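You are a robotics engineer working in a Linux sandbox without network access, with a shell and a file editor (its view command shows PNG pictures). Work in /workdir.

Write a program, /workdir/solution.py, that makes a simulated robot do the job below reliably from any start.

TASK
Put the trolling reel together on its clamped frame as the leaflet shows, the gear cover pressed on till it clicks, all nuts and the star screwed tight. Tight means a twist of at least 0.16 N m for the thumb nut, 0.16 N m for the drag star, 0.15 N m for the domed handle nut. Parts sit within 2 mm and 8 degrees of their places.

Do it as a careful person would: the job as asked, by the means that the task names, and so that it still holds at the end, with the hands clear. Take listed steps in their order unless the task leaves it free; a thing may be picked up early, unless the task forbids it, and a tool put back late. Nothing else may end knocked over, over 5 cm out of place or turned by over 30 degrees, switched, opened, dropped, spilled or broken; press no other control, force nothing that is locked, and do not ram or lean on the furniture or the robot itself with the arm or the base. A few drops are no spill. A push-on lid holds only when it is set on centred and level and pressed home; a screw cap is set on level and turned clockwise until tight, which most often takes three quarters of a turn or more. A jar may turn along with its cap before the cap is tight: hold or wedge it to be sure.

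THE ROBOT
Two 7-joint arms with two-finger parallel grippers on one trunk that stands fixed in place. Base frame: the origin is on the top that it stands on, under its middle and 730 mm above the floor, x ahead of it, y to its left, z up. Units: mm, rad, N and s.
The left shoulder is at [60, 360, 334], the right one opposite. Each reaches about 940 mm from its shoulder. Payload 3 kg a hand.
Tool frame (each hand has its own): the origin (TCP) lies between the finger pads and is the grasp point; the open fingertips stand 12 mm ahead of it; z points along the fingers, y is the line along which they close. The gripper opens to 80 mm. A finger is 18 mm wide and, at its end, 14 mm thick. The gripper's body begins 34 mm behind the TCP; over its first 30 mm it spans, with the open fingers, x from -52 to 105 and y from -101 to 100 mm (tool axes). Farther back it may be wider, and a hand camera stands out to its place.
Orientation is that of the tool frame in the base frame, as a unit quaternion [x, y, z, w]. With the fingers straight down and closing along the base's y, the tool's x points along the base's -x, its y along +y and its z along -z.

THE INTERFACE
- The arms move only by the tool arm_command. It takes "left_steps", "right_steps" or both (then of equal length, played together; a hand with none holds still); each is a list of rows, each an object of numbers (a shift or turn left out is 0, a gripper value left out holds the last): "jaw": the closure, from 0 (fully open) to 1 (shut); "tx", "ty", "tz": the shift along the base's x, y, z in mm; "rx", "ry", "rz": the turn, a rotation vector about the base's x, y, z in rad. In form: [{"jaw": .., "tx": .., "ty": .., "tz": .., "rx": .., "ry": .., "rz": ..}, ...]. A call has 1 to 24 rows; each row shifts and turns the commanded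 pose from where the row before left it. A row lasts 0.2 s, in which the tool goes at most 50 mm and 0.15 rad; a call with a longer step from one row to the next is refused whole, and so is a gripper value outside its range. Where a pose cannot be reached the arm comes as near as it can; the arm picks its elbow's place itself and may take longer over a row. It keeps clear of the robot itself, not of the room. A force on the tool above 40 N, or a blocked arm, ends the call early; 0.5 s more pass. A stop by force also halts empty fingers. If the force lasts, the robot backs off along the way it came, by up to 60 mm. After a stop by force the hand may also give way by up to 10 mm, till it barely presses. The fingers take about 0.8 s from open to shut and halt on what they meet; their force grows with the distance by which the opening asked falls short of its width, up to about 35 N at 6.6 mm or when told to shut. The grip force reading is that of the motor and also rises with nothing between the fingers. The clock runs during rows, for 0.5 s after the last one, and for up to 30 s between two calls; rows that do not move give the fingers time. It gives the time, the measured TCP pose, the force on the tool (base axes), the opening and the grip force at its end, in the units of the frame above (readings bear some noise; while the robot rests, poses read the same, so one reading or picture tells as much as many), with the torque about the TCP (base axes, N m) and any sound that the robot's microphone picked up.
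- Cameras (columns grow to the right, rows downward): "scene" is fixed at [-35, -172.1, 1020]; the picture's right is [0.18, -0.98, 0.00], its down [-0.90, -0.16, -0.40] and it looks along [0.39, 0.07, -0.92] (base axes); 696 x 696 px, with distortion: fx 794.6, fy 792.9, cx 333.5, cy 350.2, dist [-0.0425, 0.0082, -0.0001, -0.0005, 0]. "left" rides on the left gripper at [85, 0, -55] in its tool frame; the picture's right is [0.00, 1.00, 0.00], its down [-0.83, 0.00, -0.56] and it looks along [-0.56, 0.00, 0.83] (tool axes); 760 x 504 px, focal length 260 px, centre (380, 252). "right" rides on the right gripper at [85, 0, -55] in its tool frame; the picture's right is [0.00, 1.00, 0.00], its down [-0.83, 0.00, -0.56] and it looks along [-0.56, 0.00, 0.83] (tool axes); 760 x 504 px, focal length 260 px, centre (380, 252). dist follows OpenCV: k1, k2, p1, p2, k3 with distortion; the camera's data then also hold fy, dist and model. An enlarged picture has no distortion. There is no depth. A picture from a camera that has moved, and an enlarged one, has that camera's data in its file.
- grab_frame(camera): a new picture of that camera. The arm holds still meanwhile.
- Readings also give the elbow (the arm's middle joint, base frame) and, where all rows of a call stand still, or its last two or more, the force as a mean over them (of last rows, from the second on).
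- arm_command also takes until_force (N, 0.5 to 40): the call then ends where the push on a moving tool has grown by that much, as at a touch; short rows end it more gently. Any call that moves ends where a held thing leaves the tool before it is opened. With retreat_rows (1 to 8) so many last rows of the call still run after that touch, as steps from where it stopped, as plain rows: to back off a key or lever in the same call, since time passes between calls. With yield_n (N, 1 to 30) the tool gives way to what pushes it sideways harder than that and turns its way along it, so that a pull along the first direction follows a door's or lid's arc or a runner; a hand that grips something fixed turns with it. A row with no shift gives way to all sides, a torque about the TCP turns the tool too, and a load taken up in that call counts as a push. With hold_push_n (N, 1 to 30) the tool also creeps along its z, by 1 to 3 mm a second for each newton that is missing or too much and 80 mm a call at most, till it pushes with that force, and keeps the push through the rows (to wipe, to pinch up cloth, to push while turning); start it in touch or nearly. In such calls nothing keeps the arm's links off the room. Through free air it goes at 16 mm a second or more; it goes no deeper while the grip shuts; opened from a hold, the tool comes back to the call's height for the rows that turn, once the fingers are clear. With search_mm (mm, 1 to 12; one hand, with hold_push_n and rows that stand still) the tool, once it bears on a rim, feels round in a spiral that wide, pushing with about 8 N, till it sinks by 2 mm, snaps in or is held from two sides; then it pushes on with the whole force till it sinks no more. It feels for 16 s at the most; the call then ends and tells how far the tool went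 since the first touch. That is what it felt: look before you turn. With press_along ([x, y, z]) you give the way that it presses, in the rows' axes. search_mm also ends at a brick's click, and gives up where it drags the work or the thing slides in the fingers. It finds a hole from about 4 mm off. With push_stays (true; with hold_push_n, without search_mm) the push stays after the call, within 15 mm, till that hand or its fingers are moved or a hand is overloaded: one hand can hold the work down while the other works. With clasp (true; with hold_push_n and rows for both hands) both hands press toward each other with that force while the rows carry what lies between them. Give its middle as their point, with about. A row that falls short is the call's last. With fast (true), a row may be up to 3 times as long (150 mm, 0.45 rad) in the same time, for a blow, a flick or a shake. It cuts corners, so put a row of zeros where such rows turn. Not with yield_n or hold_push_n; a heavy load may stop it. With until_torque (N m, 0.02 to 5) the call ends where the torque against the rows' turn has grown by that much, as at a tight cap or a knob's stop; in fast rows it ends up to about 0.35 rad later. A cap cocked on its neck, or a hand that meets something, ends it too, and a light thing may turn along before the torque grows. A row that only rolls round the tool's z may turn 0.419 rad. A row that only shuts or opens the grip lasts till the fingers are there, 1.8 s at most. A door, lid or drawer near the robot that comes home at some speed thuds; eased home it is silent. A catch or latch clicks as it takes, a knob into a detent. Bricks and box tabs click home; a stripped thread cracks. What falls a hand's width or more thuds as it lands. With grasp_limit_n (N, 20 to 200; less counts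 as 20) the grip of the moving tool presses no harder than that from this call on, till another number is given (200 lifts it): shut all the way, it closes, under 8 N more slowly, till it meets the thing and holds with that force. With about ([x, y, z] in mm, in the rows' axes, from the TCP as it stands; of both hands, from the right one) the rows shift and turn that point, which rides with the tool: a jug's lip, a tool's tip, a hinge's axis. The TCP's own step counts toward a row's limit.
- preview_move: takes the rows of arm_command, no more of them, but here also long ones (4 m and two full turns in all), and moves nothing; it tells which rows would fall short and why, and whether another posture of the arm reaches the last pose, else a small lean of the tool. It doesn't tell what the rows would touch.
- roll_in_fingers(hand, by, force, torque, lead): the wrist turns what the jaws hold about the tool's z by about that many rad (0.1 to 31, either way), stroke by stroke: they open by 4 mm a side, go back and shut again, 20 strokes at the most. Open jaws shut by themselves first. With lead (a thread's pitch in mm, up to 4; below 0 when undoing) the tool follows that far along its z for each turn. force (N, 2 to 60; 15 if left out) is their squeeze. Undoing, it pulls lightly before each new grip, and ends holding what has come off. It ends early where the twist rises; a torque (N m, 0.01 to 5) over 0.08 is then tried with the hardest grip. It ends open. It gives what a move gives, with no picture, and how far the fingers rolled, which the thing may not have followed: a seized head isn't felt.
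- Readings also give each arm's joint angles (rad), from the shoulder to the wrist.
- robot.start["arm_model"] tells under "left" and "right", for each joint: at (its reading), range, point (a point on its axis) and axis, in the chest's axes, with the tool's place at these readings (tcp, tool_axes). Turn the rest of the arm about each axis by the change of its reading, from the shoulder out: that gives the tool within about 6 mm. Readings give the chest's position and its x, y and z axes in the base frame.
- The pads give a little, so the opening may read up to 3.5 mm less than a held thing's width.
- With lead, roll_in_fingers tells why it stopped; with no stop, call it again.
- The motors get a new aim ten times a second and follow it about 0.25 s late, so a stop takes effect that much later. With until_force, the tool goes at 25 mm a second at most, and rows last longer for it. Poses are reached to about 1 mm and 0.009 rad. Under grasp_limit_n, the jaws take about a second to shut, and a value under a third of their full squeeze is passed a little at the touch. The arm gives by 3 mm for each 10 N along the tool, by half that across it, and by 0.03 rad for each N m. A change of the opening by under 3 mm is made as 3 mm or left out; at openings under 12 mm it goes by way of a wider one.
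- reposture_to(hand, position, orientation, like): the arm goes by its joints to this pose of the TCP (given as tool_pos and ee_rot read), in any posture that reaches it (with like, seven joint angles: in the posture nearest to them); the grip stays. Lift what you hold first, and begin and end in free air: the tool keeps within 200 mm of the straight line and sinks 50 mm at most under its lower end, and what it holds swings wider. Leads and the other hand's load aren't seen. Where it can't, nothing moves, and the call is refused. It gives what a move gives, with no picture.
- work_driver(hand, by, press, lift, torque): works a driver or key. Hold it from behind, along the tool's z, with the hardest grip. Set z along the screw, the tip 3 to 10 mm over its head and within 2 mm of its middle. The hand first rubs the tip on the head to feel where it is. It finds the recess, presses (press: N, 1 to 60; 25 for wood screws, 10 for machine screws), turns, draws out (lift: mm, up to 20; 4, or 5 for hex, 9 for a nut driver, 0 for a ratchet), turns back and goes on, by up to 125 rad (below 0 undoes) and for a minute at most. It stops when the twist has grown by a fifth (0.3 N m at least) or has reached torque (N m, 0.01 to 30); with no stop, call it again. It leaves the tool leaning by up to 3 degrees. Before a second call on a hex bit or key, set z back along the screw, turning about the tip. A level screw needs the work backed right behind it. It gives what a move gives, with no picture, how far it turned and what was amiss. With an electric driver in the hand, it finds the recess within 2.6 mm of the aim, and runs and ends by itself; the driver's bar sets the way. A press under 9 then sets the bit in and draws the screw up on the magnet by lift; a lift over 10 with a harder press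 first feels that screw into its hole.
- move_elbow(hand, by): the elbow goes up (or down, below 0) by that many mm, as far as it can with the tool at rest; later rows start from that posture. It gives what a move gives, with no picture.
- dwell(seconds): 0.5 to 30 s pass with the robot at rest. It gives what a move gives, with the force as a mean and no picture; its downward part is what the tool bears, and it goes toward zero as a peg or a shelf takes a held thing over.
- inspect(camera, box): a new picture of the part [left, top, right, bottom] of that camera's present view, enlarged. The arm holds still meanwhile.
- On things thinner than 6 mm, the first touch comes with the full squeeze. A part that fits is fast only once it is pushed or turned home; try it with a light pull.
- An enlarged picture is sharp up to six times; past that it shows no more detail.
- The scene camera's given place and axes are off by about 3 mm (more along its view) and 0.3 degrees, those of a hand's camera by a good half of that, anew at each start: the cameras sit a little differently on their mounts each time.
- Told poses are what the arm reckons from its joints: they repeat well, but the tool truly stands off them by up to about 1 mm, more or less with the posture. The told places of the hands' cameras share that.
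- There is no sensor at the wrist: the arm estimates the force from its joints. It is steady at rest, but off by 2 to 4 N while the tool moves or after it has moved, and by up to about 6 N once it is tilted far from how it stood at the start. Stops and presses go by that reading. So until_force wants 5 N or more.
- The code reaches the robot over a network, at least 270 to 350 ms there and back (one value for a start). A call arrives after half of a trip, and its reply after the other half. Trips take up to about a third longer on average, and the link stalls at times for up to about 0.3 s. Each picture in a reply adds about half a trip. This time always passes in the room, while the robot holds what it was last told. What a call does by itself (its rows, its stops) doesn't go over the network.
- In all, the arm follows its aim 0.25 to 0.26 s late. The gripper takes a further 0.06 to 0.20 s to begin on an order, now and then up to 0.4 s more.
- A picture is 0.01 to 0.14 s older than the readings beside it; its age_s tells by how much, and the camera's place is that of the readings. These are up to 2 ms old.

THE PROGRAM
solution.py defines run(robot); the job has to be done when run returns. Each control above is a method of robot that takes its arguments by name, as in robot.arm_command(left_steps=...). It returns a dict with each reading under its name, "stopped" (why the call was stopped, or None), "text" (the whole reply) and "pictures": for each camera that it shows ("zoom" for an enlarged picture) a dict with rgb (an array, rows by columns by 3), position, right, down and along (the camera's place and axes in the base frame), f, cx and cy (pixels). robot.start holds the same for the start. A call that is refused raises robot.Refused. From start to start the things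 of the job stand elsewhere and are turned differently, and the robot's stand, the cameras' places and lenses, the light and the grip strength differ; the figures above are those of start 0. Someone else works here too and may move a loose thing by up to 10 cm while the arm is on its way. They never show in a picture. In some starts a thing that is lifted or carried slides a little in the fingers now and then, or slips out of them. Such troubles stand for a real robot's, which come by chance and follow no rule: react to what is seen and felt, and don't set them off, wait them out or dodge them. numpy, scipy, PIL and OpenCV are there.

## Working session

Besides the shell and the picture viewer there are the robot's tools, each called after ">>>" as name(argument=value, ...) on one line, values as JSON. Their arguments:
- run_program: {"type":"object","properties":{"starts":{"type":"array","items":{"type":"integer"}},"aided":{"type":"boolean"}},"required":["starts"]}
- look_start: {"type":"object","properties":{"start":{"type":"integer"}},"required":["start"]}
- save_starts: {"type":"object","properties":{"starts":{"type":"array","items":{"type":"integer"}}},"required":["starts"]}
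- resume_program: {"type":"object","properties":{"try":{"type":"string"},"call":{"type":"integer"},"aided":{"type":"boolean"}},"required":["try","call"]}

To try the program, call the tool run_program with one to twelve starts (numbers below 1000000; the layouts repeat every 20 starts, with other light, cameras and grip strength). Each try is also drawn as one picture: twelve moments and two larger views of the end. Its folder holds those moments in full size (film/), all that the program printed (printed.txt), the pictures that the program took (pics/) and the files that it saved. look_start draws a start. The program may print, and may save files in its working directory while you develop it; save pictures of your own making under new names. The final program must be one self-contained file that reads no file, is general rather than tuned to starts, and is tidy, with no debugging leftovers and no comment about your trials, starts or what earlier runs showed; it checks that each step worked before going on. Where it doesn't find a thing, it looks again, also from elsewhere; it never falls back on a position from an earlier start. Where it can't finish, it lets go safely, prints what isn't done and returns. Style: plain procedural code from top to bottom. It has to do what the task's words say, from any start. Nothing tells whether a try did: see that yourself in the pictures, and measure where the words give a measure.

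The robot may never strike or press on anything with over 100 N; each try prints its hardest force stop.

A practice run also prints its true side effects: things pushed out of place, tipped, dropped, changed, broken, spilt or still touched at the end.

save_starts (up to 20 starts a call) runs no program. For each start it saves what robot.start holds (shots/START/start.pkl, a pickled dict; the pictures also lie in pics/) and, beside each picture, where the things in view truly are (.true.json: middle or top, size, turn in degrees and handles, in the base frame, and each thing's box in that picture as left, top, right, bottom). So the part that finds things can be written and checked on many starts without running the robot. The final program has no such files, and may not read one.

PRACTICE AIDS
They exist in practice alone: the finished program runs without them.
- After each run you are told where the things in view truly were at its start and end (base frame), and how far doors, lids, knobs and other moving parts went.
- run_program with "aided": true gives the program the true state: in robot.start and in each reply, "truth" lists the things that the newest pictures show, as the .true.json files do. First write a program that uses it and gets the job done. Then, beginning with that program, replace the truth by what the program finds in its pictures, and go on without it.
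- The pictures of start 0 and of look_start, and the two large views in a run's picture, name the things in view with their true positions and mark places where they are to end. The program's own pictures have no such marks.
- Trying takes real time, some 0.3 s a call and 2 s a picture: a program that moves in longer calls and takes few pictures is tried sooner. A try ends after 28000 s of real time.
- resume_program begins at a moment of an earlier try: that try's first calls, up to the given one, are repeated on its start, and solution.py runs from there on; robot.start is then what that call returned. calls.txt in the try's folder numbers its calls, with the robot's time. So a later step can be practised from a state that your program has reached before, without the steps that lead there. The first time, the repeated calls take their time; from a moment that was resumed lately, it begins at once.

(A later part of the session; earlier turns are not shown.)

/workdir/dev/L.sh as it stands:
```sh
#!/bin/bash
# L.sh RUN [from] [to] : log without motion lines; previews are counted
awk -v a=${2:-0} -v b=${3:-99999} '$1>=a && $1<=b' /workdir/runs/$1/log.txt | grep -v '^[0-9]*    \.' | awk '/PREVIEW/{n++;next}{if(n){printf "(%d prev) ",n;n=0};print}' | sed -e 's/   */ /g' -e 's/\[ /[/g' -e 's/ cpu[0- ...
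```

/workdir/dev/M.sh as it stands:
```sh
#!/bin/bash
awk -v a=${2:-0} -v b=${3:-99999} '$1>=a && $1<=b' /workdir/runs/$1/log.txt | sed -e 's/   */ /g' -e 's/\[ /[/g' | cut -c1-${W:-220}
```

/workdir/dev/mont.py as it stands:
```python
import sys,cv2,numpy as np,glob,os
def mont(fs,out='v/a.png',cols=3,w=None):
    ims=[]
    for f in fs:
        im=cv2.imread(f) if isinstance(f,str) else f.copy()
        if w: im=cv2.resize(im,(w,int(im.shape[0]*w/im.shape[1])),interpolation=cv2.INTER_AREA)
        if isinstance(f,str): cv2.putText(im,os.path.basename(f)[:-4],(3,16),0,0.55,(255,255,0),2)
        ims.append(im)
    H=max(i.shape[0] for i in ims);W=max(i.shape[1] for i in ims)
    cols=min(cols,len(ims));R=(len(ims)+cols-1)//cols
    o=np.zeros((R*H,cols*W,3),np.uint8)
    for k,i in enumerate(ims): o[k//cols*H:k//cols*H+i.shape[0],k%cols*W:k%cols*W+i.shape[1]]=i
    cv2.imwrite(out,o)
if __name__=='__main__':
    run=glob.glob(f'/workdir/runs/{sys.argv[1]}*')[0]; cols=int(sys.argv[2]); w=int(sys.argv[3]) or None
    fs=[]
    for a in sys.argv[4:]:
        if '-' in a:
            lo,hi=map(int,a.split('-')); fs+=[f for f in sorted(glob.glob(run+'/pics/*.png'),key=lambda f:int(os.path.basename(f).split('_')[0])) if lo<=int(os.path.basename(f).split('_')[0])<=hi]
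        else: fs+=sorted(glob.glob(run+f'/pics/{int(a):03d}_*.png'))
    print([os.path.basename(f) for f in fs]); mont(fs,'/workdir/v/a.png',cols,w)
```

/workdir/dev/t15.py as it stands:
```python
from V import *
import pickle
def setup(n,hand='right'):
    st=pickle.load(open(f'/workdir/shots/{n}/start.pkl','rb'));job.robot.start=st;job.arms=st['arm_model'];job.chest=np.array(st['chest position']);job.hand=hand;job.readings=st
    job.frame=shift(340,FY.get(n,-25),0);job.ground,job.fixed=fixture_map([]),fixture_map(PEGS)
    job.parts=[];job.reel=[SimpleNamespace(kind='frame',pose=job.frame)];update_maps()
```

View /workdir/runs/035_start126/film.png

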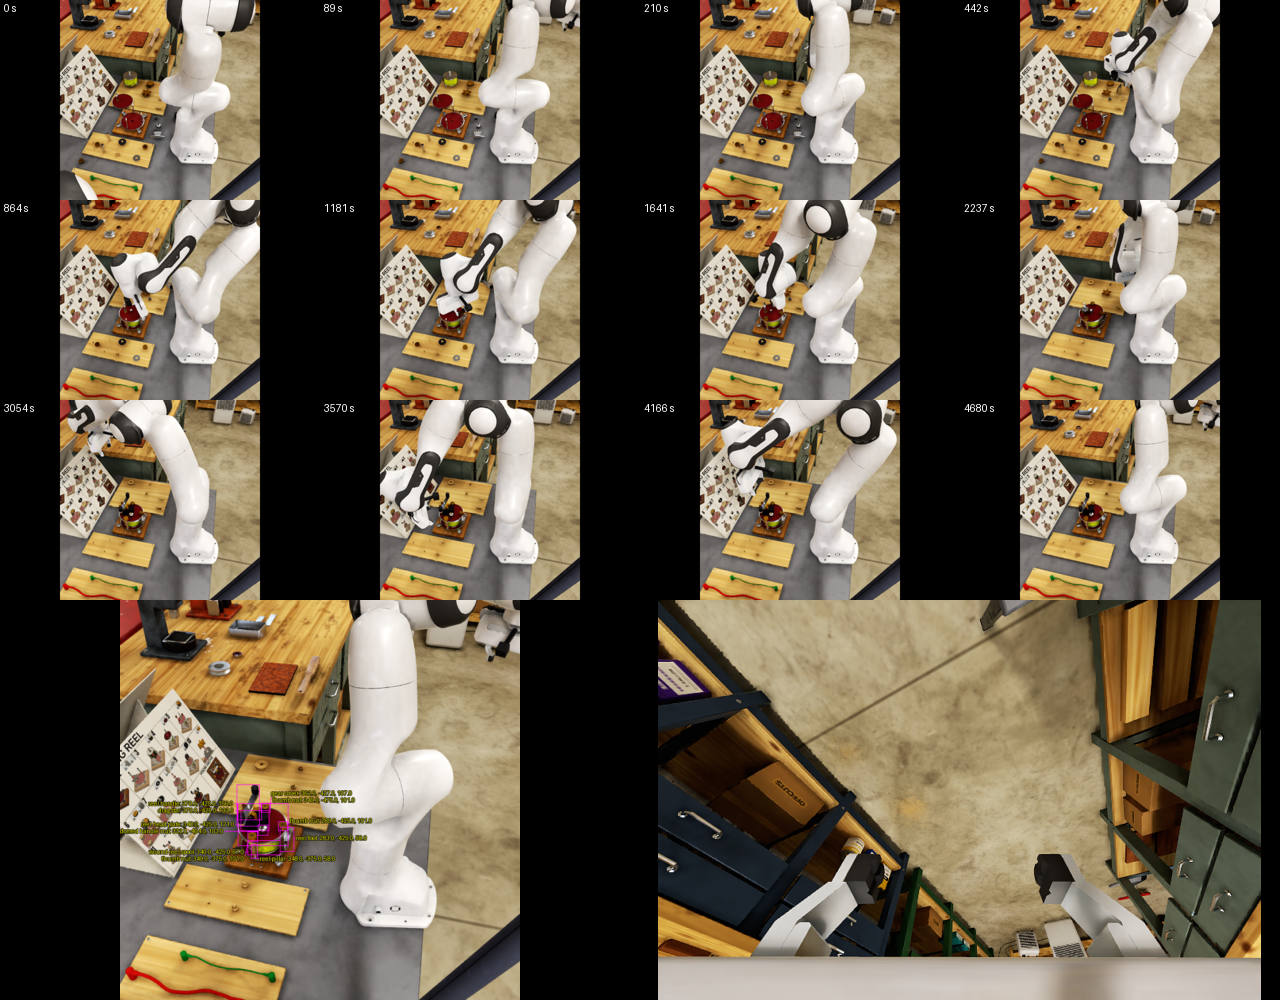

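```bash
cd /workdir && W=200 dev/L.sh 035_start134 | grep -v "^.*seen_on_reel" | awk '$1<200 || $1>2050' | cut -c1-200 | head -90
```

```text
23 find_frame [340.2 -22.5 0. ] y0.0 t0.0[0.42, 0.25, 0.26, 0.16, 0.15]
60 calibrate left [339.8 -24.3 0. ] y-0.0 t0.0 mount[-1.5 0.4 -2.2] s0.88
96 calibrate right [340.1 -23.9 0. ] y0.2 t0.0 mount[-0.9 -1.1 -0.8] s0.84
131 survey spool(450,-329)0.64 cover(312,-146)0.66 head(449,-207)0.53 black(350,102)0.68 thumb(191,37)0.66 foot(259,142)0.51 sleeve(118,-216)0.62 star(331,-258)0.49 handle(153,-81)0.41 thumb(275,-222)
131 TRUTH
131 == STEP 0 foot call 79
131 plan_for foot right yaw90 pitch0 open26 cost3.2 spotNone
168 examine foot [255.7 146.6 8. ] y122.0 t0.2 up1.0 [0.75] o1
168 plan_for foot right yaw0 pitch0 open48 cost3.0 spotNone
186 take foot hover0.79 all0.76 d[-0. 0.1 0.4] w33.8/34.0
192 has_slid foot False d[2.2 0.9 0.8] r[0.2 1.3 0.2] tight0.80 loose0.81 d[2.4 1.1 0.6] r[-0. 1.2 0.1] o2
(6 prev) 1531 take sleeve hover0.97 all0.95 d[-0.1 -0. -0.2] w14.8/16.0
(1 prev) 1538 has_slid sleeve False d[-0.1 0.3 -1.2] r[0.3 0.6 -0. ] tight0.86 loose0.86 d[-1.5 0.5 0.5] r[-0.8 3.7 -0.7] o41
(1 prev) 1984 SETBACK do_step tep/bring/<genexpr>/fetch/take/take/travel/travel/route/passable_share : the hand cannot reach its goal
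(1 prev) 2049 SETBACK do_step tep/bring/<genexpr>/fetch/take/take/travel/travel/route/passable_share : the hand cannot reach its goal
2083 recover lost[]
2083 plan_for domed nut right yaw90 pitch58 open36 cost31.0 spot[219.6 155.8 8.1]
2098 examine domed nut [171.5 -291.5 0. ] y-1.3 t0.0 up1.0 [0.72, 0.18, 0.29, 0.42] o56
2098 plan_for domed nut right yaw90 pitch58 open36 cost25.7 spot[219.6 155.8 8.1]
(1 prev) 2098 SETBACK do_step tep/bring/<genexpr>/fetch/take/take/travel/travel/route/passable_share : the hand cannot reach its goal
2132 recover lost[]
2132 plan_for domed nut right yaw90 pitch48 open36 cost30.3 spotNone
2153 examine domed nut [171.3 -291.5 0. ] y-0.9 t0.0 up1.0 [0.71, 0.16, 0.3, 0.4] o57
2153 plan_for domed nut right yaw90 pitch48 open36 cost30.4 spotNone
(1 prev) 2153 SETBACK do_step tep/bring/<genexpr>/fetch/take/take/travel/travel/route/passable_share : the hand cannot reach its goal
2187 recover lost[]
2187 plan_for domed nut left yaw345 pitch45 open36 cost22.4 spot[140.4 -134.4 0.1]
2226 examine domed nut [171.4 -292.3 0. ] y0.5 t0.0 up1.0 [0.69, 0.19, 0.39, 0.37] o58
2226 plan_for domed nut left yaw345 pitch45 open36 cost22.8 spotNone
(1 prev) 2226 SETBACK do_step tep/bring/<genexpr>/fetch/take/take/travel/travel/route/passable_share : the hand cannot reach its goal
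2261 recover lost[]
2261 plan_for domed nut right yaw345 pitch45 open36 cost29.2 spotNone
2298 examine domed nut [171.4 -291.5 0. ] y5.9 t0.0 up1.0 [0.72] o59
2298 plan_for domed nut right yaw330 pitch45 open36 cost28.5 spotNone
(1 prev) 2298 SETBACK do_step tep/bring/<genexpr>/fetch/take/take/travel/travel/route/passable_share : the hand cannot reach its goal
2311 recover lost[]
2311 plan_for domed nut left yaw225 pitch-20 open36 cost22.5 spotNone
2344 examine domed nut [171.4 -292.3 0. ] y0.2 t0.0 up1.0 [0.69, 0.2, 0.28, 0.37] o60
2344 plan_for domed nut left yaw345 pitch45 open36 cost24.7 spot[140.4 -134.4 0.1]
(1 prev) 2344 SETBACK do_step tep/bring/<genexpr>/fetch/take/take/travel/travel/route/passable_share : the hand cannot reach its goal
2378 recover lost[]
2378 plan_for domed nut left yaw240 pitch-20 open29 cost27.1 spot[140.2 -134.2 0.4]
2411 examine domed nut [171.7 -292.4 0. ] y0.2 t0.1 up1.0 [0.71, 0.17, 0.25, 0.37] o61
2411 plan_for domed nut right yaw345 pitch45 open36 cost31.2 spot[149.7 135.6 0.1]
2469 examine domed nut [171.3 -291.6 0. ] y0.7 t0.0 up1.0 [0.75] o62
2469 plan_for domed nut left yaw225 pitch-20 open36 cost23.3 spotNone
2497 examine domed nut [171.5 -292.3 0. ] y0.8 t0.0 up1.0 [0.71, 0.19, 0.28, 0.38] o63
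2497 plan_for domed nut right yaw345 pitch45 open36 cost31.1 spot[149.7 135.6 0.1]
2497 SETBACK do_step do_step/bring/make_room : the hand cannot get at the domed nut
2531 recover lost[]
2577 survey domed(172,-292)0.84
2577 TRUTH
2577 plan_for domed nut left yaw180 pitch-20 open36 cost25.5 spotNone
(6 prev) 2630 examine domed nut [171.6 -291.8 0. ] y3.3 t0.0 up1.0 [0.7, 0.19, 0.27, 0.36] o64
2630 plan_for domed nut left yaw180 pitch-20 open36 cost28.3 spot[140.6 -124.2 0.4]
(1 prev) 2630 SETBACK do_step tep/bring/<genexpr>/fetch/take/take/travel/travel/route/passable_share : the hand cannot reach its goal
2664 recover lost[]
2664 plan_for domed nut right yaw345 pitch45 open36 cost31.0 spot[149.7 135.6 0.1]
2700 examine domed nut [171.5 -291.7 0. ] y-2.0 t0.0 up1.0 [0.71, 0.17, 0.29, 0.42] o65
2700 plan_for domed nut left yaw225 pitch-20 open36 cost28.2 spot[140.6 -124.3 0.4]
(6 prev) 2769 examine domed nut [171.3 -292.3 0. ] y1.8 t0.0 up1.0 [0.72, 0.18, 0.38, 0.38] o66
2769 plan_for domed nut right yaw345 pitch45 open36 cost31.1 spot[149.7 135.6 0.1]
2826 examine domed nut [171.2 -291.6 0. ] y-0.2 t0.0 up1.0 [0.73] o67
2826 plan_for domed nut left yaw225 pitch-20 open36 cost24.5 spotNone
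2826 SETBACK do_step do_step/bring/make_room : the hand cannot get at the domed nut
2839 recover lost[]
2872 survey domed(172,-293)0.57
2872 TRUTH
2872 plan_for domed nut right yaw0 pitch45 open36 cost33.4 spotNone
2896 examine domed nut [172.2 -291.8 0.2] y2.4 t0.0 up1.0 [0.66, 0.16, 0.27, 0.38] o68
2896 plan_for domed nut left yaw225 pitch-20 open36 cost28.3 spot[140.6 -124.6 0.4]
(6 prev) 2961 examine domed nut [171.4 -292.1 0. ] y4.6 t0.0 up1.0 [0.73] o69
2961 plan_for domed nut left yaw210 pitch-20 open36 cost24.2 spot[140.6 -124.2 0.4]
(1 prev) 2961 SETBACK do_step tep/bring/<genexpr>/fetch/take/take/travel/travel/route/passable_share : the hand cannot reach its goal
2989 recover lost[]
2989 plan_for domed nut right yaw345 pitch45 open36 cost31.1 spot[149.7 135.6 0.1]
3032 examine domed nut [171.4 -291.6 0. ] y-0.3 t0.0 up1.0 [0.71, 0.17, 0.28, 0.41] o70
3032 plan_for domed nut right yaw345 pitch45 open36 cost29.5 spot[149.7 135.6 0.1]
(1 prev) 3032 SETBACK do_step tep/bring/<genexpr>/fetch/take/take/travel/travel/route/passable_share : the hand cannot reach its goal
3066 recover lost[]
3066 plan_for domed nut left yaw345 pitch38 open36 cost31.7 spot[140.4 -124.4 0.1]
(6 prev) 3132 examine domed nut [171.4 -292.1 0. ] y0.6 t0.0 up1.0 [0.72] o71
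3132 plan_for domed nut left yaw240 pitch-20 open29 cost34.6 spot[140.6 -124.2 0.4]
(1 prev) 3132 SETBACK do_step tep/bring/<genexpr>/fetch/take/take/travel/travel/route/passable_share : the hand cannot reach its goal
3155 recover lost[]
3155 plan_for domed nut left yaw345 pitch38 open36 cost28.1 spot[140.4 -124.4 0.1]
(6 prev) 3207 examine domed nut [171.3 -291.8 0. ] y7.6 t0.0 up1.0 [0.73] o72
3207 plan_for domed nut left yaw330 pitch38 open36 cost34.1 spot[140.4 -124.4 0.1]
(1 prev) 3207 SETBACK do_step tep/bring/<genexpr>/fetch/take/take/travel/travel/route/passable_share : the hand cannot reach its goal
3239 recover lost[]
```

```bash
cd /workdir && cat dev/zdev.py | head -150; W=200 dev/M.sh 035_start131 795 822
```

```text
# ======== dev logging
import time as _t
_log=open('log.txt','w',buffering=1);_T0=_t.time();np.set_printoptions(precision=1,suppress=True,linewidth=200)
def note(*a): print('%.0f'%job.readings.get('clock',0),*a,file=_log)
def _ps(p): return f"{p[:3,3]} y{np.arctan2(-p[0,1],p[1,1])/DEG:.1f} t{np.arccos(min(1,abs(p[2,2])))/DEG:.1f}"
_call=call
_calls=[0];_truth={}
def call(name,**g):
    _calls[0]+=1
    try: r=_call(name,**g)
    except Setback as e: note('  REFUSED',name,g.get('position'),str(e)[:230]);raise
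    try:
        for t in r.get('truth') or []: _truth[(t['name'],*np.round(np.array(t['centre'])/60).astype(int))]=t
    except Exception as e: note('truth?',e,str(r.get('truth'))[:200])
    if name=='preview_move' and 'fall short' in r['text']: note('  PREVIEW',job.hand[0],_ps(job.aim),r['text'][:200].replace('\n',' '))
    if name=='roll_in_fingers': note('   . roll',_ps(tool()),'w',reading('grip_width'),r['stopped'],r.get('fingers rolled'),r.get('strokes'))
    if name in('arm_command','move_elbow'):
        ex=' | '.join(l[:150] for l in r['text'].split('\n') if not l.startswith(('clock','left_','right_','chest','left j','right j','stops so far')))
        opt=' '.join(f'{k[:9]}={v}' for k,v in g.items() if k in('until_force','until_torque','hold_push_n','search_mm'))
        note('   .',job.hand[0],name[:3],opt,_ps(tool()),'F',reading('ft_force'),'Tz%.2f'%reading('torque')[2],'w',reading('grip_width'),'q3 %.2f q7 %.2f'%tuple(reading('joint angles')[[2,6]]),ex.replace('hand out of reach, approached as far as the arm can','OOR').replace('the force on the tool changed by as much as was asked','UF').replace('the commanded pose','~'))
    return r
_n=[0]
def _ov(view,shape,pose,others=(),size=330):
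    into=inverse(eye_of(view))@pose
    u=pixels(view,placed(into,shape.skin));c=(u.min(0)+u.max(0))/2;h=np.ptp(u,axis=0).max()/2*1.3+15
    s=size/2/h;M=np.array([[s,0,size/2-s*c[0]],[0,s,size/2-s*c[1]]])
    im=cv2.warpAffine(view.levels[0][...,::-1],M,(size,size),flags=cv2.INTER_LINEAR)
    im=(255*(im/255.)**.7).astype(np.uint8)
    for p in pixels(view,placed(into,edges_in(view,shape,pose,others)[:,0])): cv2.circle(im,tuple(np.rint((M@[*p,1])*8).astype(int)),8,(0,255,0),-1,cv2.LINE_AA,3)
    return im
_last=[]
_refined=refined
def refined(kind,pose,views,spread,reaches,others=(),axes=np.eye(3)):
    r=_refined(kind,pose,views,spread,reaches,others,axes);_last.append((kind,r[0],r[1],views,others));return r
def _save(tag,kind,pose,views,others=()):
    _n[0]+=1;im=np.hstack([_ov(v,SHAPES[kind],pose,others) for v in views[:3]]);cv2.putText(im,f'{_n[0]} {tag} {kind}',(2,14),0,.5,(255,255,0),1)
    cv2.imwrite(f'o{_n[0]:03d}_{tag}.jpg',im);return f'o{_n[0]}'
def _tr(f): return ' '.join(f"{t['name']}{t['centre']}y{t.get('yaw')}t{t.get('tilt')};" for t in _truth.values() if f(t))
def _wrap(name,after=None):
    f=globals()[name]
    def g(*a,**k):
        if name in('survey','check_seat','hunt'): _truth.clear()
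        _last.clear();t=_t.process_time();pre=job.held.grip.copy() if job.held else None
        try: r=f(*a,**k)
        except Setback as e:
            if name=='examine' and _pd:
                q=_pf[-len(_pd)];note('  best',q.kind,_ps(q.pose),np.round(_pd,2).tolist(),_save('fail',q.kind,q.pose,_last[-1][3]));_pd.clear()
            elif _last and name in('take',):
                b=max([l for l in _last if l[0]==_last[0][0]],key=lambda l:l[2]);note('  best',b[0],_ps(b[1]),'%.2f'%b[2],_save('fail',b[0],b[1],b[3],b[4]))
            raise
        if after: note(name,after(r,a,pre),'cpu%.1f'%(_t.process_time()-t))
        _last.clear();return r
    g.__name__=name;globals()[name]=g
_pd=[];_pin=pinned_down
def pinned_down(*a):
    r=_pin(*a);_pd.append(r.score);_pf.append(r);return r
_pf=[]
def _ex(r,a,pre):
    _sc=[round(float(x),2) for x in _pd];_pd.clear()
    p=a[0];sc={}
    for l in _last: sc[l[0]]=max(sc.get(l[0],0),round(float(l[2]),2))
    return f"{p.kind}{'*'*p.dropped} {_ps(p.pose)} up{p.pose[2,2]:.1f} {_sc} {_save('ex',p.kind,p.pose,r)} "+_tr(lambda t:t.get('tilt',0)>5 and norm(np.array(t['centre'])-middle_of(p))<12)
def _sl(r,a,pre):
    k=job.held.part.kind;d=pre@inverse(job.held.grip);d=inverse(job.held.grip)@inverse(inverse(pre));b=max(_last[-60:],key=lambda l:l[2])
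    e=difference(inverse(pre),inverse(job.held.grip));eb=difference(tool()@inverse(pre),b[1]);R=tool()[:3,:3].T
    return f"{k} {r} d{e[0]} r{e[1]/DEG} tight{max(l[2] for l in _last[:-60]):.2f} loose{b[2]:.2f} d{R@eb[0]} r{R@eb[1]/DEG} {_save('held',k,tool()@inverse(job.held.grip),_last[0][3])}"
def _seen(r,a,pre):
    b=[l for l in _last if l[1] is r[0]][0];o=[l[2] for l in _last if abs(l[1][2,3]-b[1][2,3])>1.5]
    return f"{a[0].kind} off{b[1][:3,3]-a[0].seat[:3,3]} {_ps(b[1])} s{b[2]:.2f} next{max(o+[0]):.2f} {_save('seen',b[0],b[1],b[3],b[4])} "+_tr(lambda t:norm(np.array(t['centre'])-placed(b[1],SHAPES[b[0]].middle))<5)
_wrap('examine',_ex);_wrap('has_slid',_sl);_wrap('seen_on_reel',_seen)
_wrap('take',lambda r,a,p:f"{a[0].kind} hover{_last[0][2]:.2f} all{_last[1][2]:.2f} d{_last[1][1][:3,3]-a[0].pose[:3,3]} w{reading('grip_width')}/{a[1].width:.1f}")
_wrap('plan_for',lambda r,a,p:f"{a[0].kind} "+(f"{r.hand} yaw{r.yaw} pitch{r.pitch} open{r.opening} cost{r.cost:.1f} spot{None if r.spot is None else r.spot[:3,3]}" if r else 'NONE'))
_wrap('find_frame',lambda r,a,p:_ps(r)+str([round(float(l[2]),2) for l in _last]))
_wrap('calibrate',lambda r,a,p:f"{job.hand} {_ps(r[0])} mount{job.mounts[job.hand][:3,3]} s{agreement(SHAPES['frame'],r[0],r[1],.5):.2f}")
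_wrap('survey',lambda r,a,p:' '.join(f"{q.kind.split()[0]}({middle_of(q)[0]:.0f},{middle_of(q)[1]:.0f}){q.score:.2f}" for q in job.parts)+'\n%.0f   TRUTH '%job.readings['clock']+_tr(lambda t:t.get('tilt',0)>5))
_wrap('screw',lambda r,a,p:f"{a[0].kind} {job.hand} pitch{a[1].pitch/DEG:.0f} sweep{a[1].sweep/DEG:.0f} tight={r}")
_wrap('hunt',lambda r,a,p:f"{a[0]} at{a[1]} {r} "+' '.join(f"{middle_of(q)}up{q.pose[2,2]:.1f} {q.score:.2f}" for q in job.parts if q.kind==a[0])+' TRUTH '+_tr(lambda t:a[0].split()[-1] in t['name']))
_wrap('do_step',lambda r,a,p:f"DONE {a[0].kind} real{_t.time()-_T0:.0f}")
_att=attempt
def attempt(action,*g):
    def f(*a):
        try: return action(*a)
        except Setback as e: note('SETBACK',action.__name__,'/'.join(x.name for x in __import__('traceback').extract_tb(e.__traceback__) if x.name not in('g','f','checked'))[-70:],':',str(e)[:150]);raise
    return _att(f,*g)
_wrap('check_seat');_wrap('recover',lambda r,a,p:f"lost{job.lost}");_wrap('make_room',lambda r,a,p:a[0].kind);_wrap('set_aside',lambda r,a,p:f"{job.parts[-1].kind} {_ps(job.parts[-1].pose)}")
# stress: drop parts on purpose now and then, and leave out the screwing
_rs=np.random.RandomState(0);_STRESS={}
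_take=take
def take(part,way,views):
    _take(part,way,views)
    if _rs.rand()<_STRESS.get('drop',0)/2: play(rows_down(-_rs.uniform(5,50),48));_drop()
def _drop():
    note('DROP ON PURPOSE',job.held.part.kind,tool()[:3,3]);play([jaw_row(reading('grip_width')+12),{}]);play(rows_down(-10,10)+[jaw_row(0)]);raise Setback('dropped on purpose')
_travel=travel
def travel(goal,opening=None):
    if job.held and _STRESS and _rs.rand()<_STRESS.get('drop',0)/2:
        s=tool();load=placed(inverse(job.held.grip),thinned(SHAPES[job.held.part.kind].skin,3));P=route(s,goal,reading('grip_width'),load);k=_rs.randint(1,len(P)+1)
        checked(play([row for pair in zip([s]+P[:k],P[:k]) for row in rows_between(*pair)]));_drop()
    return _travel(goal,opening)
_tighten=tighten
def tighten(step):
    if _STRESS.get('quick') and step.kind!='star': return
    return _tighten(step)

import pickle as _pk
_KEEP=('hand','frame','parts','reel','failures','barred','mistakes','surveys','stale','mounts','biases','arms','chest','hard_places','lost','dropped')
_steps=[]
_ls=leaflet_steps
def leaflet_steps():
    if not _steps: _steps.extend(_ls())
    return _steps
_persist=persist
_skip=[0]
def persist(action,*g,**k):
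    nm='ready' if action is get_ready else 'step' if action is do_step else 'other'
    if _skip[0] and nm=='ready':
        import glob;d=min((_pk.load(open(f,'rb')) for f in glob.glob('/workdir/dev/resume/*.pkl')),key=lambda d:abs(d['readings']['clock']-job.robot.start['clock']))
        note('RESUME',d['n'],d['readings']['clock'],job.robot.start['clock']);vars(job).update(d['job']);_steps.extend(d['steps'][:d['n']]+_ls()[d['n']:]);_skip[0]=d['n'];_calls[0]=d['calls']
        real=job.robot;job.robot=type('P',(),{'start':d['start'],'__getattr__':lambda s,k:getattr(real,k)})()
        job.readings=real.start if 'left_tool_pos' in real.start else d['readings'];job.unseen=0;set_frame(job.frame);return True
    if nm=='step':
        n=[s is g[0] for s in _steps].index(True)
        if n<_skip[0]: return True
        st={'pictures':{k:{**v,'rgb':np.zeros((*v['rgb'].shape[:2],0))} for k,v in job.robot.start['pictures'].items()}}
        _pk.dump(dict(job={k:getattr(job,k) for k in _KEEP},steps=_steps,n=n,calls=_calls[0],start=st,readings={k:v for k,v in job.readings.items() if k!='pictures'}),open(f'state{n:02d}_{_calls[0]}.pkl','wb'))
        note('== STEP',n,g[0].kind,'call',_calls[0])
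    elif action is clear_the_way and _skip[0]>=4: return True
    return _persist(action,*g,**k)
_run=run
def run(robot):
    if robot.start.get('clock',1)>0:
        _skip[0]=1;robot.start.setdefault('arm_model',None);robot.start.setdefault('chest position',[0,0,0])
    _rs.seed(int(np.sum(robot.start['pictures']['left']['rgb'][::9,::9],dtype=np.int64))%99991 if 'left' in robot.start.get('pictures',{}) else 0)
    try: _run(robot)
    finally:
        import resource;note('END real%.0f cpu%.0f mem%d'%(_t.time()-_T0,_t.process_time(),resource.getrusage(0).ru_maxrss//1024))
796 . r arm [433.9 61.5 42.8] y-180.0 t8.5 F [0.7 -0.8 1.4] Tz-0.08 w 25.5 q3 0.07 q7 -2.50 
797 . r arm [433.1 62.4 43.2] y-180.0 t9.0 F [0.4 -1.1 1.1] Tz-0.06 w 25.5 q3 0.08 q7 -2.51 
798 . r arm [434. 62.7 42.9] y179.9 t9.0 F [0.5 -1.3 1.4] Tz-0.07 w 25.5 q3 0.08 q7 -2.51 
799 . r arm [434.2 61.8 43.2] y-180.0 t8.6 F [-0.4 -1.2 1.1] Tz-0.06 w 25.5 q3 0.07 q7 -2.50 
802 . r arm until_for=7 [434. 62.6 18.2] y-179.8 t8.7 F [0.7 -2.8 6. ] Tz0.03 w 25.3 q3 0.09 q7 -2.51 
804 . r arm [436.1 63.3 24.2] y179.6 t9.2 F [1.9 -0.7 8.9] Tz-0.11 w 9.8 q3 0.08 q7 -2.53 stopped in row 1 (right hand): the force on the tool passed its limit at 40 N (the readings are from after the
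805 . r arm until_for=20 [435. 61.4 44.3] y179.6 t9.0 F [1.4 -0.9 -0.1] Tz-0.02 w 10.0 q3 0.07 q7 -2.51 
805 take pillar hover0.93 all0.87 d[-0.2 -0.1 -1.2] w10.0/12.0 cpu0.9
807 . r arm [434.4 61.3 134.5] y179.6 t8.9 F [0.7 -0.7 0.7] Tz-0.08 w 10.0 q3 0.06 q7 -2.45 
811 . r arm [151.9 146.5 134.6] y60.1 t0.3 F [1.7 -0.6 0.5] Tz-0.04 w 10.0 q3 -0.21 q7 0.29 
812 . r arm [152.3 147.7 59.8] y59.8 t0.3 F [0.6 -0.9 0.6] Tz0.02 w 10.0 q3 -0.15 q7 0.23 
812 has_slid pillar True d[-6.8 -1. 2. ] r[0.7 6.3 -1.9] tight0.18 loose0.29 d[-6.8 -1. 2. ] r[0.7 6.3 -1.9] o21 cpu0.6
814 . r arm [145.3 140.6 34.6] y58.1 t6.3 F [1.4 -1.2 0.5] Tz0.01 w 10.0 q3 -0.15 q7 0.28 
818 . r arm until_for=6 [145.1 140.2 15. ] y58.3 t6.1 F [1. -1. 1.3] Tz-0.07 w 10.0 q3 -0.13 q7 0.27 
819 . r arm [145.1 140.1 14.7] y58.2 t6.4 F [0.6 -1.3 0.5] Tz-0.06 w 19.1 q3 -0.12 q7 0.27 
821 . r arm [145.7 139.7 36.2] y58.2 t6.4 F [-0.3 0.2 -0.8] Tz-0.14 w 19.1 q3 -0.14 q7 0.28 
821 set_aside pillar [175.1 188.5 1. ] y-119.8 t90.0 cpu0.9
821 plan_for pillar left yaw0 pitch-52 open26 cost16.8 spotNone cpu0.4
```

```bash
cd /workdir && for s in 130 133 136 138 146 124 125; do echo "=== $s"; W=175 dev/L.sh 035_start$s | grep -B2 -A3 SETBACK | grep -v -E "TRUTH$|recover lost\[\]" | cut -c1-175; done | head -130
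```

```text
=== 130
1233 plan_for thumb nut left yaw210 pitch-10 open36 cost9.6 spotNone
1258 take thumb nut hover0.85 all0.76 d[-0.1 0.4 0. ] w21.1/21.4
1258 SETBACK do_step do_step/bring/<genexpr>/fetch/put_on/travel/travel/route : there is no clear way for the hand
1264 has_slid thumb nut False d[0.6 -0. -0.5] r[-0.1 0.2 -0. ] tight0.82 loose0.82 d[1.2 -0. -0.9] r[-0.8 0.7 -2.6] o26
1274 set_aside thumb nut [151. -183.6 0.2] y0.2 t0.0
--
1294 plan_for thumb nut left yaw210 pitch0 open36 cost8.2 spotNone
1311 take thumb nut hover0.81 all0.75 d[0.1 0.1 -0.1] w20.9/21.4
1311 SETBACK do_step do_step/bring/<genexpr>/fetch/put_on/travel/travel/route : there is no clear way for the hand
1318 has_slid thumb nut False d[0.4 -0.6 -0.4] r[0.2 0.7 0. ] tight0.82 loose0.82 d[0.4 -0.5 -0.4] r[-0.1 1. 0.1] o28
1328 set_aside thumb nut [150.2 -184.2 0.3] y0.0 t0.0
--
2109 plan_for pinion right yaw330 pitch30 open30 cost18.6 spotNone
2129 take pinion hover0.98 all0.92 d[-0.1 -0.2 -0.1] w14.6/16.4
(40 prev) 2129 SETBACK do_step do_step/bring/<genexpr>/fetch/put_on/travel/travel/route : there is no clear way for the hand
2156 has_slid pinion False d[0.6 0.5 -0.4] r[-0.6 -0.3 0.7] tight0.94 loose0.94 d[1.3 0.5 -0.8] r[-0.7 0.4 0.6] o42
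2168 set_aside pinion [390.9 -234.1 8.4] y0.3 t0.0
--
2182 plan_for pinion right yaw30 pitch10 open30 cost18.4 spotNone
2202 take pinion hover1.01 all0.98 d[-0. 0.1 -0.1] w14.7/16.4
2202 SETBACK do_step do_step/bring/<genexpr>/fetch/put_on : the pinion does not go on
2207 has_slid pinion False d[0.5 1. 0.6] r[-0.7 -0.3 1.1] tight0.89 loose0.89 d[1.7 1. -0. ] r[-0.5 0.2 1.5] o44
2217 set_aside pinion [389.6 -233.7 7.8] y-45.4 t0.0
--
2385 plan_for steel washer left yaw0 pitch-10 open46 cost10.4 spotNone
2402 take steel washer hover0.88 all0.87 d[-0.1 0. -0.7] w29.9/32.0
(1 prev) 2402 SETBACK do_step o_step/bring/<genexpr>/fetch/put_on/travel/travel/route/passable_share : the hand cannot reach its goal
2411 has_slid steel washer False d[-0.5 0.4 0.3] r[-0.2 0.1 0. ] tight0.93 loose0.94 d[-1.7 0.4 1.2] r[0. -0.5 0.8] o52
2423 set_aside steel washer [240.8 -244.1 7.2] y-45.0 t0.0
=== 133
464 examine spool [223.2 -393.5 9. ] y-6.8 t0.1 up1.0 [0.75] o12
464 plan_for spool left yaw195 pitch-30 open24 cost10.5 spotNone
(1 prev) 464 SETBACK do_step tep/bring/<genexpr>/fetch/take/take/travel/travel/route/passable_share : the hand cannot reach its goal
476 plan_for spool left yaw45 pitch38 open24 cost12.4 spotNone
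486 examine spool [223.2 -393.6 8.8] y2.2 t0.1 up1.0 [0.77] o13
--
1883 has_slid star False d[0.6 -0.5 -0.9] r[-0.1 -0.1 0.6] tight0.86 loose0.86 d[1.2 -0.6 -1.3] r[-0.1 0.3 0.8] o52
1902 seen_on_reel star off[0.8 -0.5 0.9] [371.3 -226.3 134.9] y44.9 t0.5 s0.86 next0.40 o53 drag star[370.0, -225.0, 139.0]y-75.0t0;
(40 prev) 1902 SETBACK do_step do_step/tighten/tighten/screw/travel/travel/route : there is no clear way for the hand
1945 seen_on_reel star off[0.4 0.2 -0.4] [370.9 -225.6 133.6] y44.8 t0.5 s0.80 next0.33 o54 drag star[370.0, -225.0, 139.0]y-75.0t0;
2126 screw star left pitch0 sweep300 tight=True
=== 136
1096 examine thumb nut [100.8 11.5 -0. ] y4.6 t0.0 up1.0 [0.75] o28
1096 plan_for thumb nut left yaw300 pitch45 open29 cost23.7 spotNone
(1 prev) 1096 SETBACK do_step tep/bring/<genexpr>/fetch/take/take/travel/travel/route/passable_share : the hand cannot reach its goal
1104 plan_for thumb nut right yaw315 pitch30 open36 cost24.6 spot[140.5 153.2 0. ]
1154 examine thumb nut [100.8 11.3 -0. ] y-0.6 t0.0 up1.0 [0.77] o29
--
2129 plan_for handle left yaw195 pitch0 open32 cost5.9 spot[410.9 -216.4 8. ]
2155 take handle hover0.74 all0.77 d[-0. -0. -0.] w16.9/17.4
2159 SETBACK do_step do_step/bring/<genexpr>/fetch/set_aside/travel/travel : the hand was stopped: stopped in row 6 (left hand): the held thing left the tool; the commanded po
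2163 recover lost[('handle', array([351.4, -232.9, 70.2]))]
2199 hunt handle at[351.4 -232.9 70.2] True [303.9 -249.9 21.7]up1.0 0.76 TRUTH reel handle[303.0, -248.0, 23.0]y17.0t0;
2199 plan_for handle left yaw90 pitch0 open30 cost5.4 spotNone
=== 138
1983 do_step DONE handle real4149
1983 == STEP 16 domed nut call 926
1983 SETBACK do_step do_step/bring : the domed nut was not found
2033 survey domed(381,-391)0.48
=== 146
2144 plan_for steel washer left yaw330 pitch-20 open46 cost10.0 spotNone
2162 best steel washer [260. -237. 7.5] y-0.6 t0.4 0.94 o46
2162 SETBACK do_step do_step/bring/<genexpr>/fetch/take/take/check_hold : the steel washer is not in the hand as it should be
2167 recover lost[('steel washer', array([259.5, -237.9, 11.3]))]
2201 hunt steel washer at[259.5 -237.9 11.3] True [262.8 -240.8 8.7]up1.0 0.75 TRUTH black drag washer[370.0, -425.0, 108.0]y-120.0t0; steel washer[264.0, -241.0, 9.0]y-104.0t
2201 plan_for steel washer right yaw0 pitch30 open46 cost12.2 spotNone
=== 124
1675 plan_for star left yaw300 pitch0 open58 cost2.9 spotNone
1688 best star [329.1 -258.4 14.2] y29.6 t0.2 0.90 o50
1688 SETBACK do_step do_step/bring/<genexpr>/fetch/take/take/check_hold : the star is not in the hand as it should be
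1693 recover lost[('star', array([329.1, -258.3, 40.3]))]
1726 hunt star at[329.1 -258.3 40.3] True [329.5 -259.2 18.5]up1.0 0.81 TRUTH drag star[330.0, -260.0, 19.0]y-91.0t0;
1726 plan_for star left yaw180 pitch0 open58 cost5.2 spotNone
--
2193 plan_for domed nut left yaw255 pitch-10 open36 cost9.3 spotNone
2239 best domed nut [132.3 -215.6 0.5] y3.3 t0.4 0.77 o62
2239 SETBACK do_step do_step/bring/<genexpr>/fetch/take/take/check_hold : the domed nut is not in the hand as it should be
2244 recover lost[('domed nut', array([131.4, -216.7, 28.6]))]
(1 prev) 2269 hunt domed nut at[131.4 -216.7 28.6] True [130.5 -216. 7.8]up1.0 0.67 TRUTH thumb nut[349.0, 25.0, 101.0]y-121.0t0; thumb nut[349.0, -75.0, 101.0]y147.0t0; thumb
2269 plan_for domed nut left yaw15 pitch30 open36 cost11.5 spotNone
=== 125
448 plan_for head plate right yaw345 pitch0 open24 cost2.8 spotNone
467 take head plate hover0.77 all0.72 d[-0.2 0.1 0. ] w9.4/10.0
470 SETBACK do_step do_step/bring/<genexpr>/fetch/put_on/travel/travel : the hand was stopped: stopped in row 2 (right hand): the held thing left the tool; the commanded pose 
475 recover lost[('head plate', array([447.7, -201.6, 161.7]))]
487 hunt head plate at[447.7 -201.6 161.7] True [445.6 -205. 43.8]up1.0 0.64 TRUTH reel head plate[446.0, -204.0, 43.0]y-94.0t0;
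487 plan_for head plate left yaw15 pitch0 open24 cost3.9 spotNone
```

```bash
cd /workdir && grep -l "DROP ON PURPOSE" runs/*/log.txt | tr '\n' ' '; echo; for f in runs/03[1-5]_start*/log.txt; do grep -h -E "^[0-9]+ hunt" $f | head -3 | cut -c1-120 | sed "s|^|$(basename $(dirname $f)) |"; done | awk '{ $2=""; print }' | grep -v "at\[34[0-9].* -0\. *\]" | cut -c1-130
```

```text
031_start84  hunt thumb nut at[ 240.4 -108.7 29.2] True [ 241.4 -109. 6.6]up1.0 0.72 [289.5 158.8 14.5]up1.0 0.47 TRUTH th
031_start84  hunt steel washer at[371.3 -26.4 168.6] True [354.3 0.9 102.7]up0.9 0.68 TRUTH black drag washer[371.0, -25.0, 10
031_start84  hunt star at[ 362. -172.1 155.1] True [ 345.3 -226.6 13.3]up1.0 0.79 TRUTH drag star[345.0, -225.0, 13.0]y-91.0
031_start97  hunt main gear at[ 421.3 -208.6 37.8] True [ 331.7 -259.9 18.9]up1.0 0.31 TRUTH main gear[330.0, -347.0, 19.0]y
031_start98  hunt thumb nut at[151.8 185.5 174.3] False [477.4 20.3 6.7]up1.0 0.73 [204.5 -4.7 7.1]up1.0 0.71 TRUTH thumb n
031_start98  hunt thumb nut at[338.8 -25.6 -0. ] True [256.4 256.1 6.1]up1.0 0.76 [203.7 -4.2 7. ]up1.0 0.67 [477.6 20.2
031_start98  hunt main gear at[ 329. -347.5 156.1] True [ 328.8 -347.3 19.9]up1.0 0.57 TRUTH main gear[330.0, -348.0, 19.0]y
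033_start109  hunt domed nut at[168.2 74.2 185.5] False TRUTH thumb nut[349.0, -75.0, 101.0]y-161.0t0; thumb nut[289.0, -25.0,
033_start109  hunt domed nut at[338.9 -24.4 -0. ] True [ 245.1 -103.8 8.9]up1.0 0.78 TRUTH thumb nut[349.0, -75.0, 101.0]y-16
033_start116  hunt thumb nut at[107.1 21.2 30.1] True [108.7 24.7 7.3]up1.0 0.72 TRUTH thumb nut[349.0, 25.0, 101.0]y42.0t0;
033_start116  hunt cover at[340.5 -26.6 0. ] False [167.9 11. 12.1]up1.0 0.77 TRUTH gear cover[167.0, 13.0, 12.0]y-17.0t0; c
033_start116  hunt domed nut at[216.6 -95.5 171. ] True [220.2 -97.3 8.2]up-1.0 0.57 TRUTH thumb nut[349.0, 25.0, 101.0]y42.0t0
033_start118  hunt domed nut at[340. -26. 0.] True [401.1 -63. 33.4]up1.0 0.44 TRUTH thumb nut[289.0, -25.0, 101.0]y45.0t0; t
033_start118  hunt domed nut at[340. -26. 0.] True [370.8 21.8 161.6]up0.9 0.36 TRUTH thumb nut[289.0, -25.0, 101.0]y45.0t0; t
033_start118  hunt domed nut at[340. -26. 0.] True [ 380.2 -392.5 9.7]up-0.9 0.48 TRUTH thumb nut[289.0, -25.0, 101.0]y45.0t
035_start124  hunt star at[ 329.1 -258.3 40.3] True [ 329.5 -259.2 18.5]up1.0 0.81 TRUTH drag star[330.0, -260.0, 19.0]y-91.0
035_start124  hunt domed nut at[ 131.4 -216.7 28.6] True [ 130.5 -216. 7.8]up1.0 0.67 TRUTH thumb nut[349.0, 25.0, 101.0]y-
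035_start125  hunt head plate at[ 447.7 -201.6 161.7] True [ 445.6 -205. 43.8]up1.0 0.64 TRUTH reel head plate[446.0, -204.0,
035_start126  hunt domed nut at[ 207.5 -552.7 118.3] True [ 127.2 -531.8 32.1]up1.0 0.75 TRUTH thumb nut[238.0, -299.0, 15.0]y-
035_start126  hunt main gear at[ 331. -747.7 45. ] True [ 331.6 -747.8 19.3]up1.0 0.60 TRUTH main gear[330.0, -747.0, 19.0]y
035_start126  hunt steel washer at[ 365. -396.4 174.5] True [ 351.5 -300.2 17.4]up1.0 0.73 TRUTH black drag washer[370.0, -42
035_start131  hunt pillar at[361.4 35.1 165.9] True [292.2 -48.3 92. ]up1.0 0.66 [416.2 164.3 36.4]up1.0 0.45 TRUTH reel pillar
035_start136  hunt handle at[ 351.4 -232.9 70.2] True [ 303.9 -249.9 21.7]up1.0 0.76 TRUTH reel handle[303.0, -248.0, 23.0]y1
035_start146  hunt steel washer at[ 259.5 -237.9 11.3] True [ 262.8 -240.8 8.7]up1.0 0.75 TRUTH black drag washer[370.0, -42
```

```bash
cd /workdir && sed -n 1,60p dev/t34.py; cat dev/V.py | head -40; cat dev/ed.py; grep -h "passed its limit" runs/035_start1{38,46}/log.txt | cut -c1-140
```

```text
from t15 import *
import V
from scipy.spatial.transform import Rotation
def state(run,n,hand):
    s=int(run.split('start')[1]);setup(s%20,hand)
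    d=pickle.load(open(sorted(glob.glob(f'/workdir/runs/{run}/state{n:02d}_*.pkl'))[0],'rb'));vars(job).update(d['job']);job.steps=d['steps'];job.hand=hand;job.unseen=0;job.held=None;set_frame(job.frame);job.failures=[]
def at(p,yaw,pitch,w):
    T=shift(*p)@downward(yaw*DEG,pitch*DEG);j,r=postures(T)
    job.readings={job.hand+'_tool_pos':T[:3,3]-job.biases[job.hand],job.hand+'_ee_rot':Rotation.from_matrix(T[:3,:3]).as_quat(),job.hand+'_joint angles':j[0],job.hand+'_grip_width':w};print('nominal',j.round(2),r,graded(T[None],w)[1]);return T

def rt(S,G,op,load=None):
    t=time.time()
    try: P=route(S,G,op,load);print('  ok',len(P),P[0][:3,3],P[-1][:3,3],'minz',min(p[2,3] for p in P),'%.1fs'%(time.time()-t))
    except Setback as e: print('  FAIL',e,'%.1fs'%(time.time()-t))
route.__globals__['passable_share']=lambda p:1
if __name__=='__main__':
    state('028_start68',5,'left');T=at((235.6,-265,48.1),-29.8,45,80)
    for y in (30,105,210): rt(T,shift(114,-195,40)@downward(y*DEG,(10 if y<200 else -10)*DEG),36)
    state('028_start61',15,'right');T=at((160.1,-45.1,52.5),-61.3,-10,15);job.parts=[p for p in job.parts if p.kind!='handle'];update_maps()
    rt(T,shift(370,-25,180)@downward(90*DEG,-10*DEG),15);rt(T,shift(370,-25,180)@downward(-90*DEG,-10*DEG),15)
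"""dev helpers: loads the source pieces as one module"""
import sys,glob,json,types,cv2,numpy as np,os,time
sys.path.insert(0,'/workdir/dev')
import vt,mock
from mont import mont
S=types.ModuleType('S')
for f in sorted(glob.glob('/workdir/dev/src/*.py')): exec(compile(open(f).read(),f,'exec'),S.__dict__)
globals().update({k:v for k,v in S.__dict__.items() if not k.startswith('__')})
np.set_printoptions(precision=2,suppress=True,linewidth=170)
job.mounts={k:np.eye(4) for k in('left','right','scene')};job.biases={k:np.zeros(3) for k in job.mounts};job.failures=[];job.barred=[];job.mistakes=[];job.unseen=0;job.held=None;job.hard_places=[];job.dropped=set()
import pickle;job.robot=SimpleNamespace(start=pickle.load(open('/workdir/shots/0/start.pkl','rb')))
NAMES={'reel pillar':'pillar','reel foot':'foot','wound reel spool':'spool','reel head plate':'head plate','small pinion':'pinion','main gear':'main gear','black drag washer':'black washer','steel washer':'steel washer','white spacer sleeve':'sleeve','reel handle':'handle','thumb nut':'thumb nut','gear cover':'cover','drag star':'star','domed handle nut':'domed nut'}
FY={3:-225,13:-225,6:-425,10:-425}
RUNS={int(d.split('start')[1]):d for d in sorted(glob.glob('/workdir/runs/01[56]_*'))}
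def zooms(d):
    fs=sorted(glob.glob(d+'/pics/*_zoom.png'),key=lambda f:int(os.path.basename(f).split('_')[0]))
    out=[]
    for f in fs:
        v=view_of(vt.load(f),'right');v.name=os.path.basename(f)[:-9];out.append(v)
    return out
def true_parts(n):
    out=[]
    for t in mock.truth(n):
        if t['name'] in NAMES:
            k=NAMES[t['name']];yaw=(t['yaw']+90)*DEG
            if k=='cover': yaw=(t['yaw']+90)*DEG
            out.append(SimpleNamespace(kind=k,centre=np.array(t['centre']),tilt=t['tilt'],pose=shift(*t['centre'])@turn(z=yaw)@shift(*-SHAPES[k].middle)))
    return out
def overlay(view,shape,pose,size=400,pad=8,others=(),gamma=.7,text='',col=(0,255,0)):
    into=inverse(eye_of(view))@pose
    u=pixels(view,placed(into,shape.skin));c=(u.min(0)+u.max(0))/2;h=np.ptp(u,axis=0).max()/2*1.15+pad
    s=size/2/h;M=np.array([[s,0,size/2-s*c[0]],[0,s,size/2-s*c[1]]])
    im=cv2.warpAffine(view.levels[0][...,::-1],M,(size,size),flags=cv2.INTER_CUBIC)
    im=(255*(im/255.)**gamma).astype(np.uint8)
    e=edges_in(view,shape,pose,others)
    for p in pixels(view,placed(into,e[:,0])):
        cv2.circle(im,tuple(np.rint((M@[*p,1])*8).astype(int)),9,col,-1,cv2.LINE_AA,3)
    cv2.putText(im,text,(2,14),0,.5,(255,255,0),1)
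    return im
def calibrated(n):
def sub(f,a,b,n=1):
    p='/workdir/dev/src/'+f;s=open(p).read();assert s.count(a)>=1,(f,a[:50]);assert n==0 or s.count(a)==n,(f,a[:50],s.count(a));open(p,'w').write(s.replace(a,b))
def between(f,a,b,new):
    p='/workdir/dev/src/'+f;s=open(p).read();i=s.index(a);j=s.index(b,i) if b else len(s);open(p,'w').write(s[:i]+new+s[j:])
1352    . r arm hold_push=10 search_mm=3 [369.3 -24.7 121.3] y-134.5 t0.6 F [0.5 0.6 2.4] Tz0.21 w 35.0 q3 0.48 q7 -2.98 the right tool went
2162    . l arm until_for=20 [ 257.  -236.8   24.8] y-30.5 t20.2 F [ 0.3 -1.7 -0.3] Tz-0.02 w 0.0 q3 0.35 q7 1.67 stopped in row 2 (left han
```

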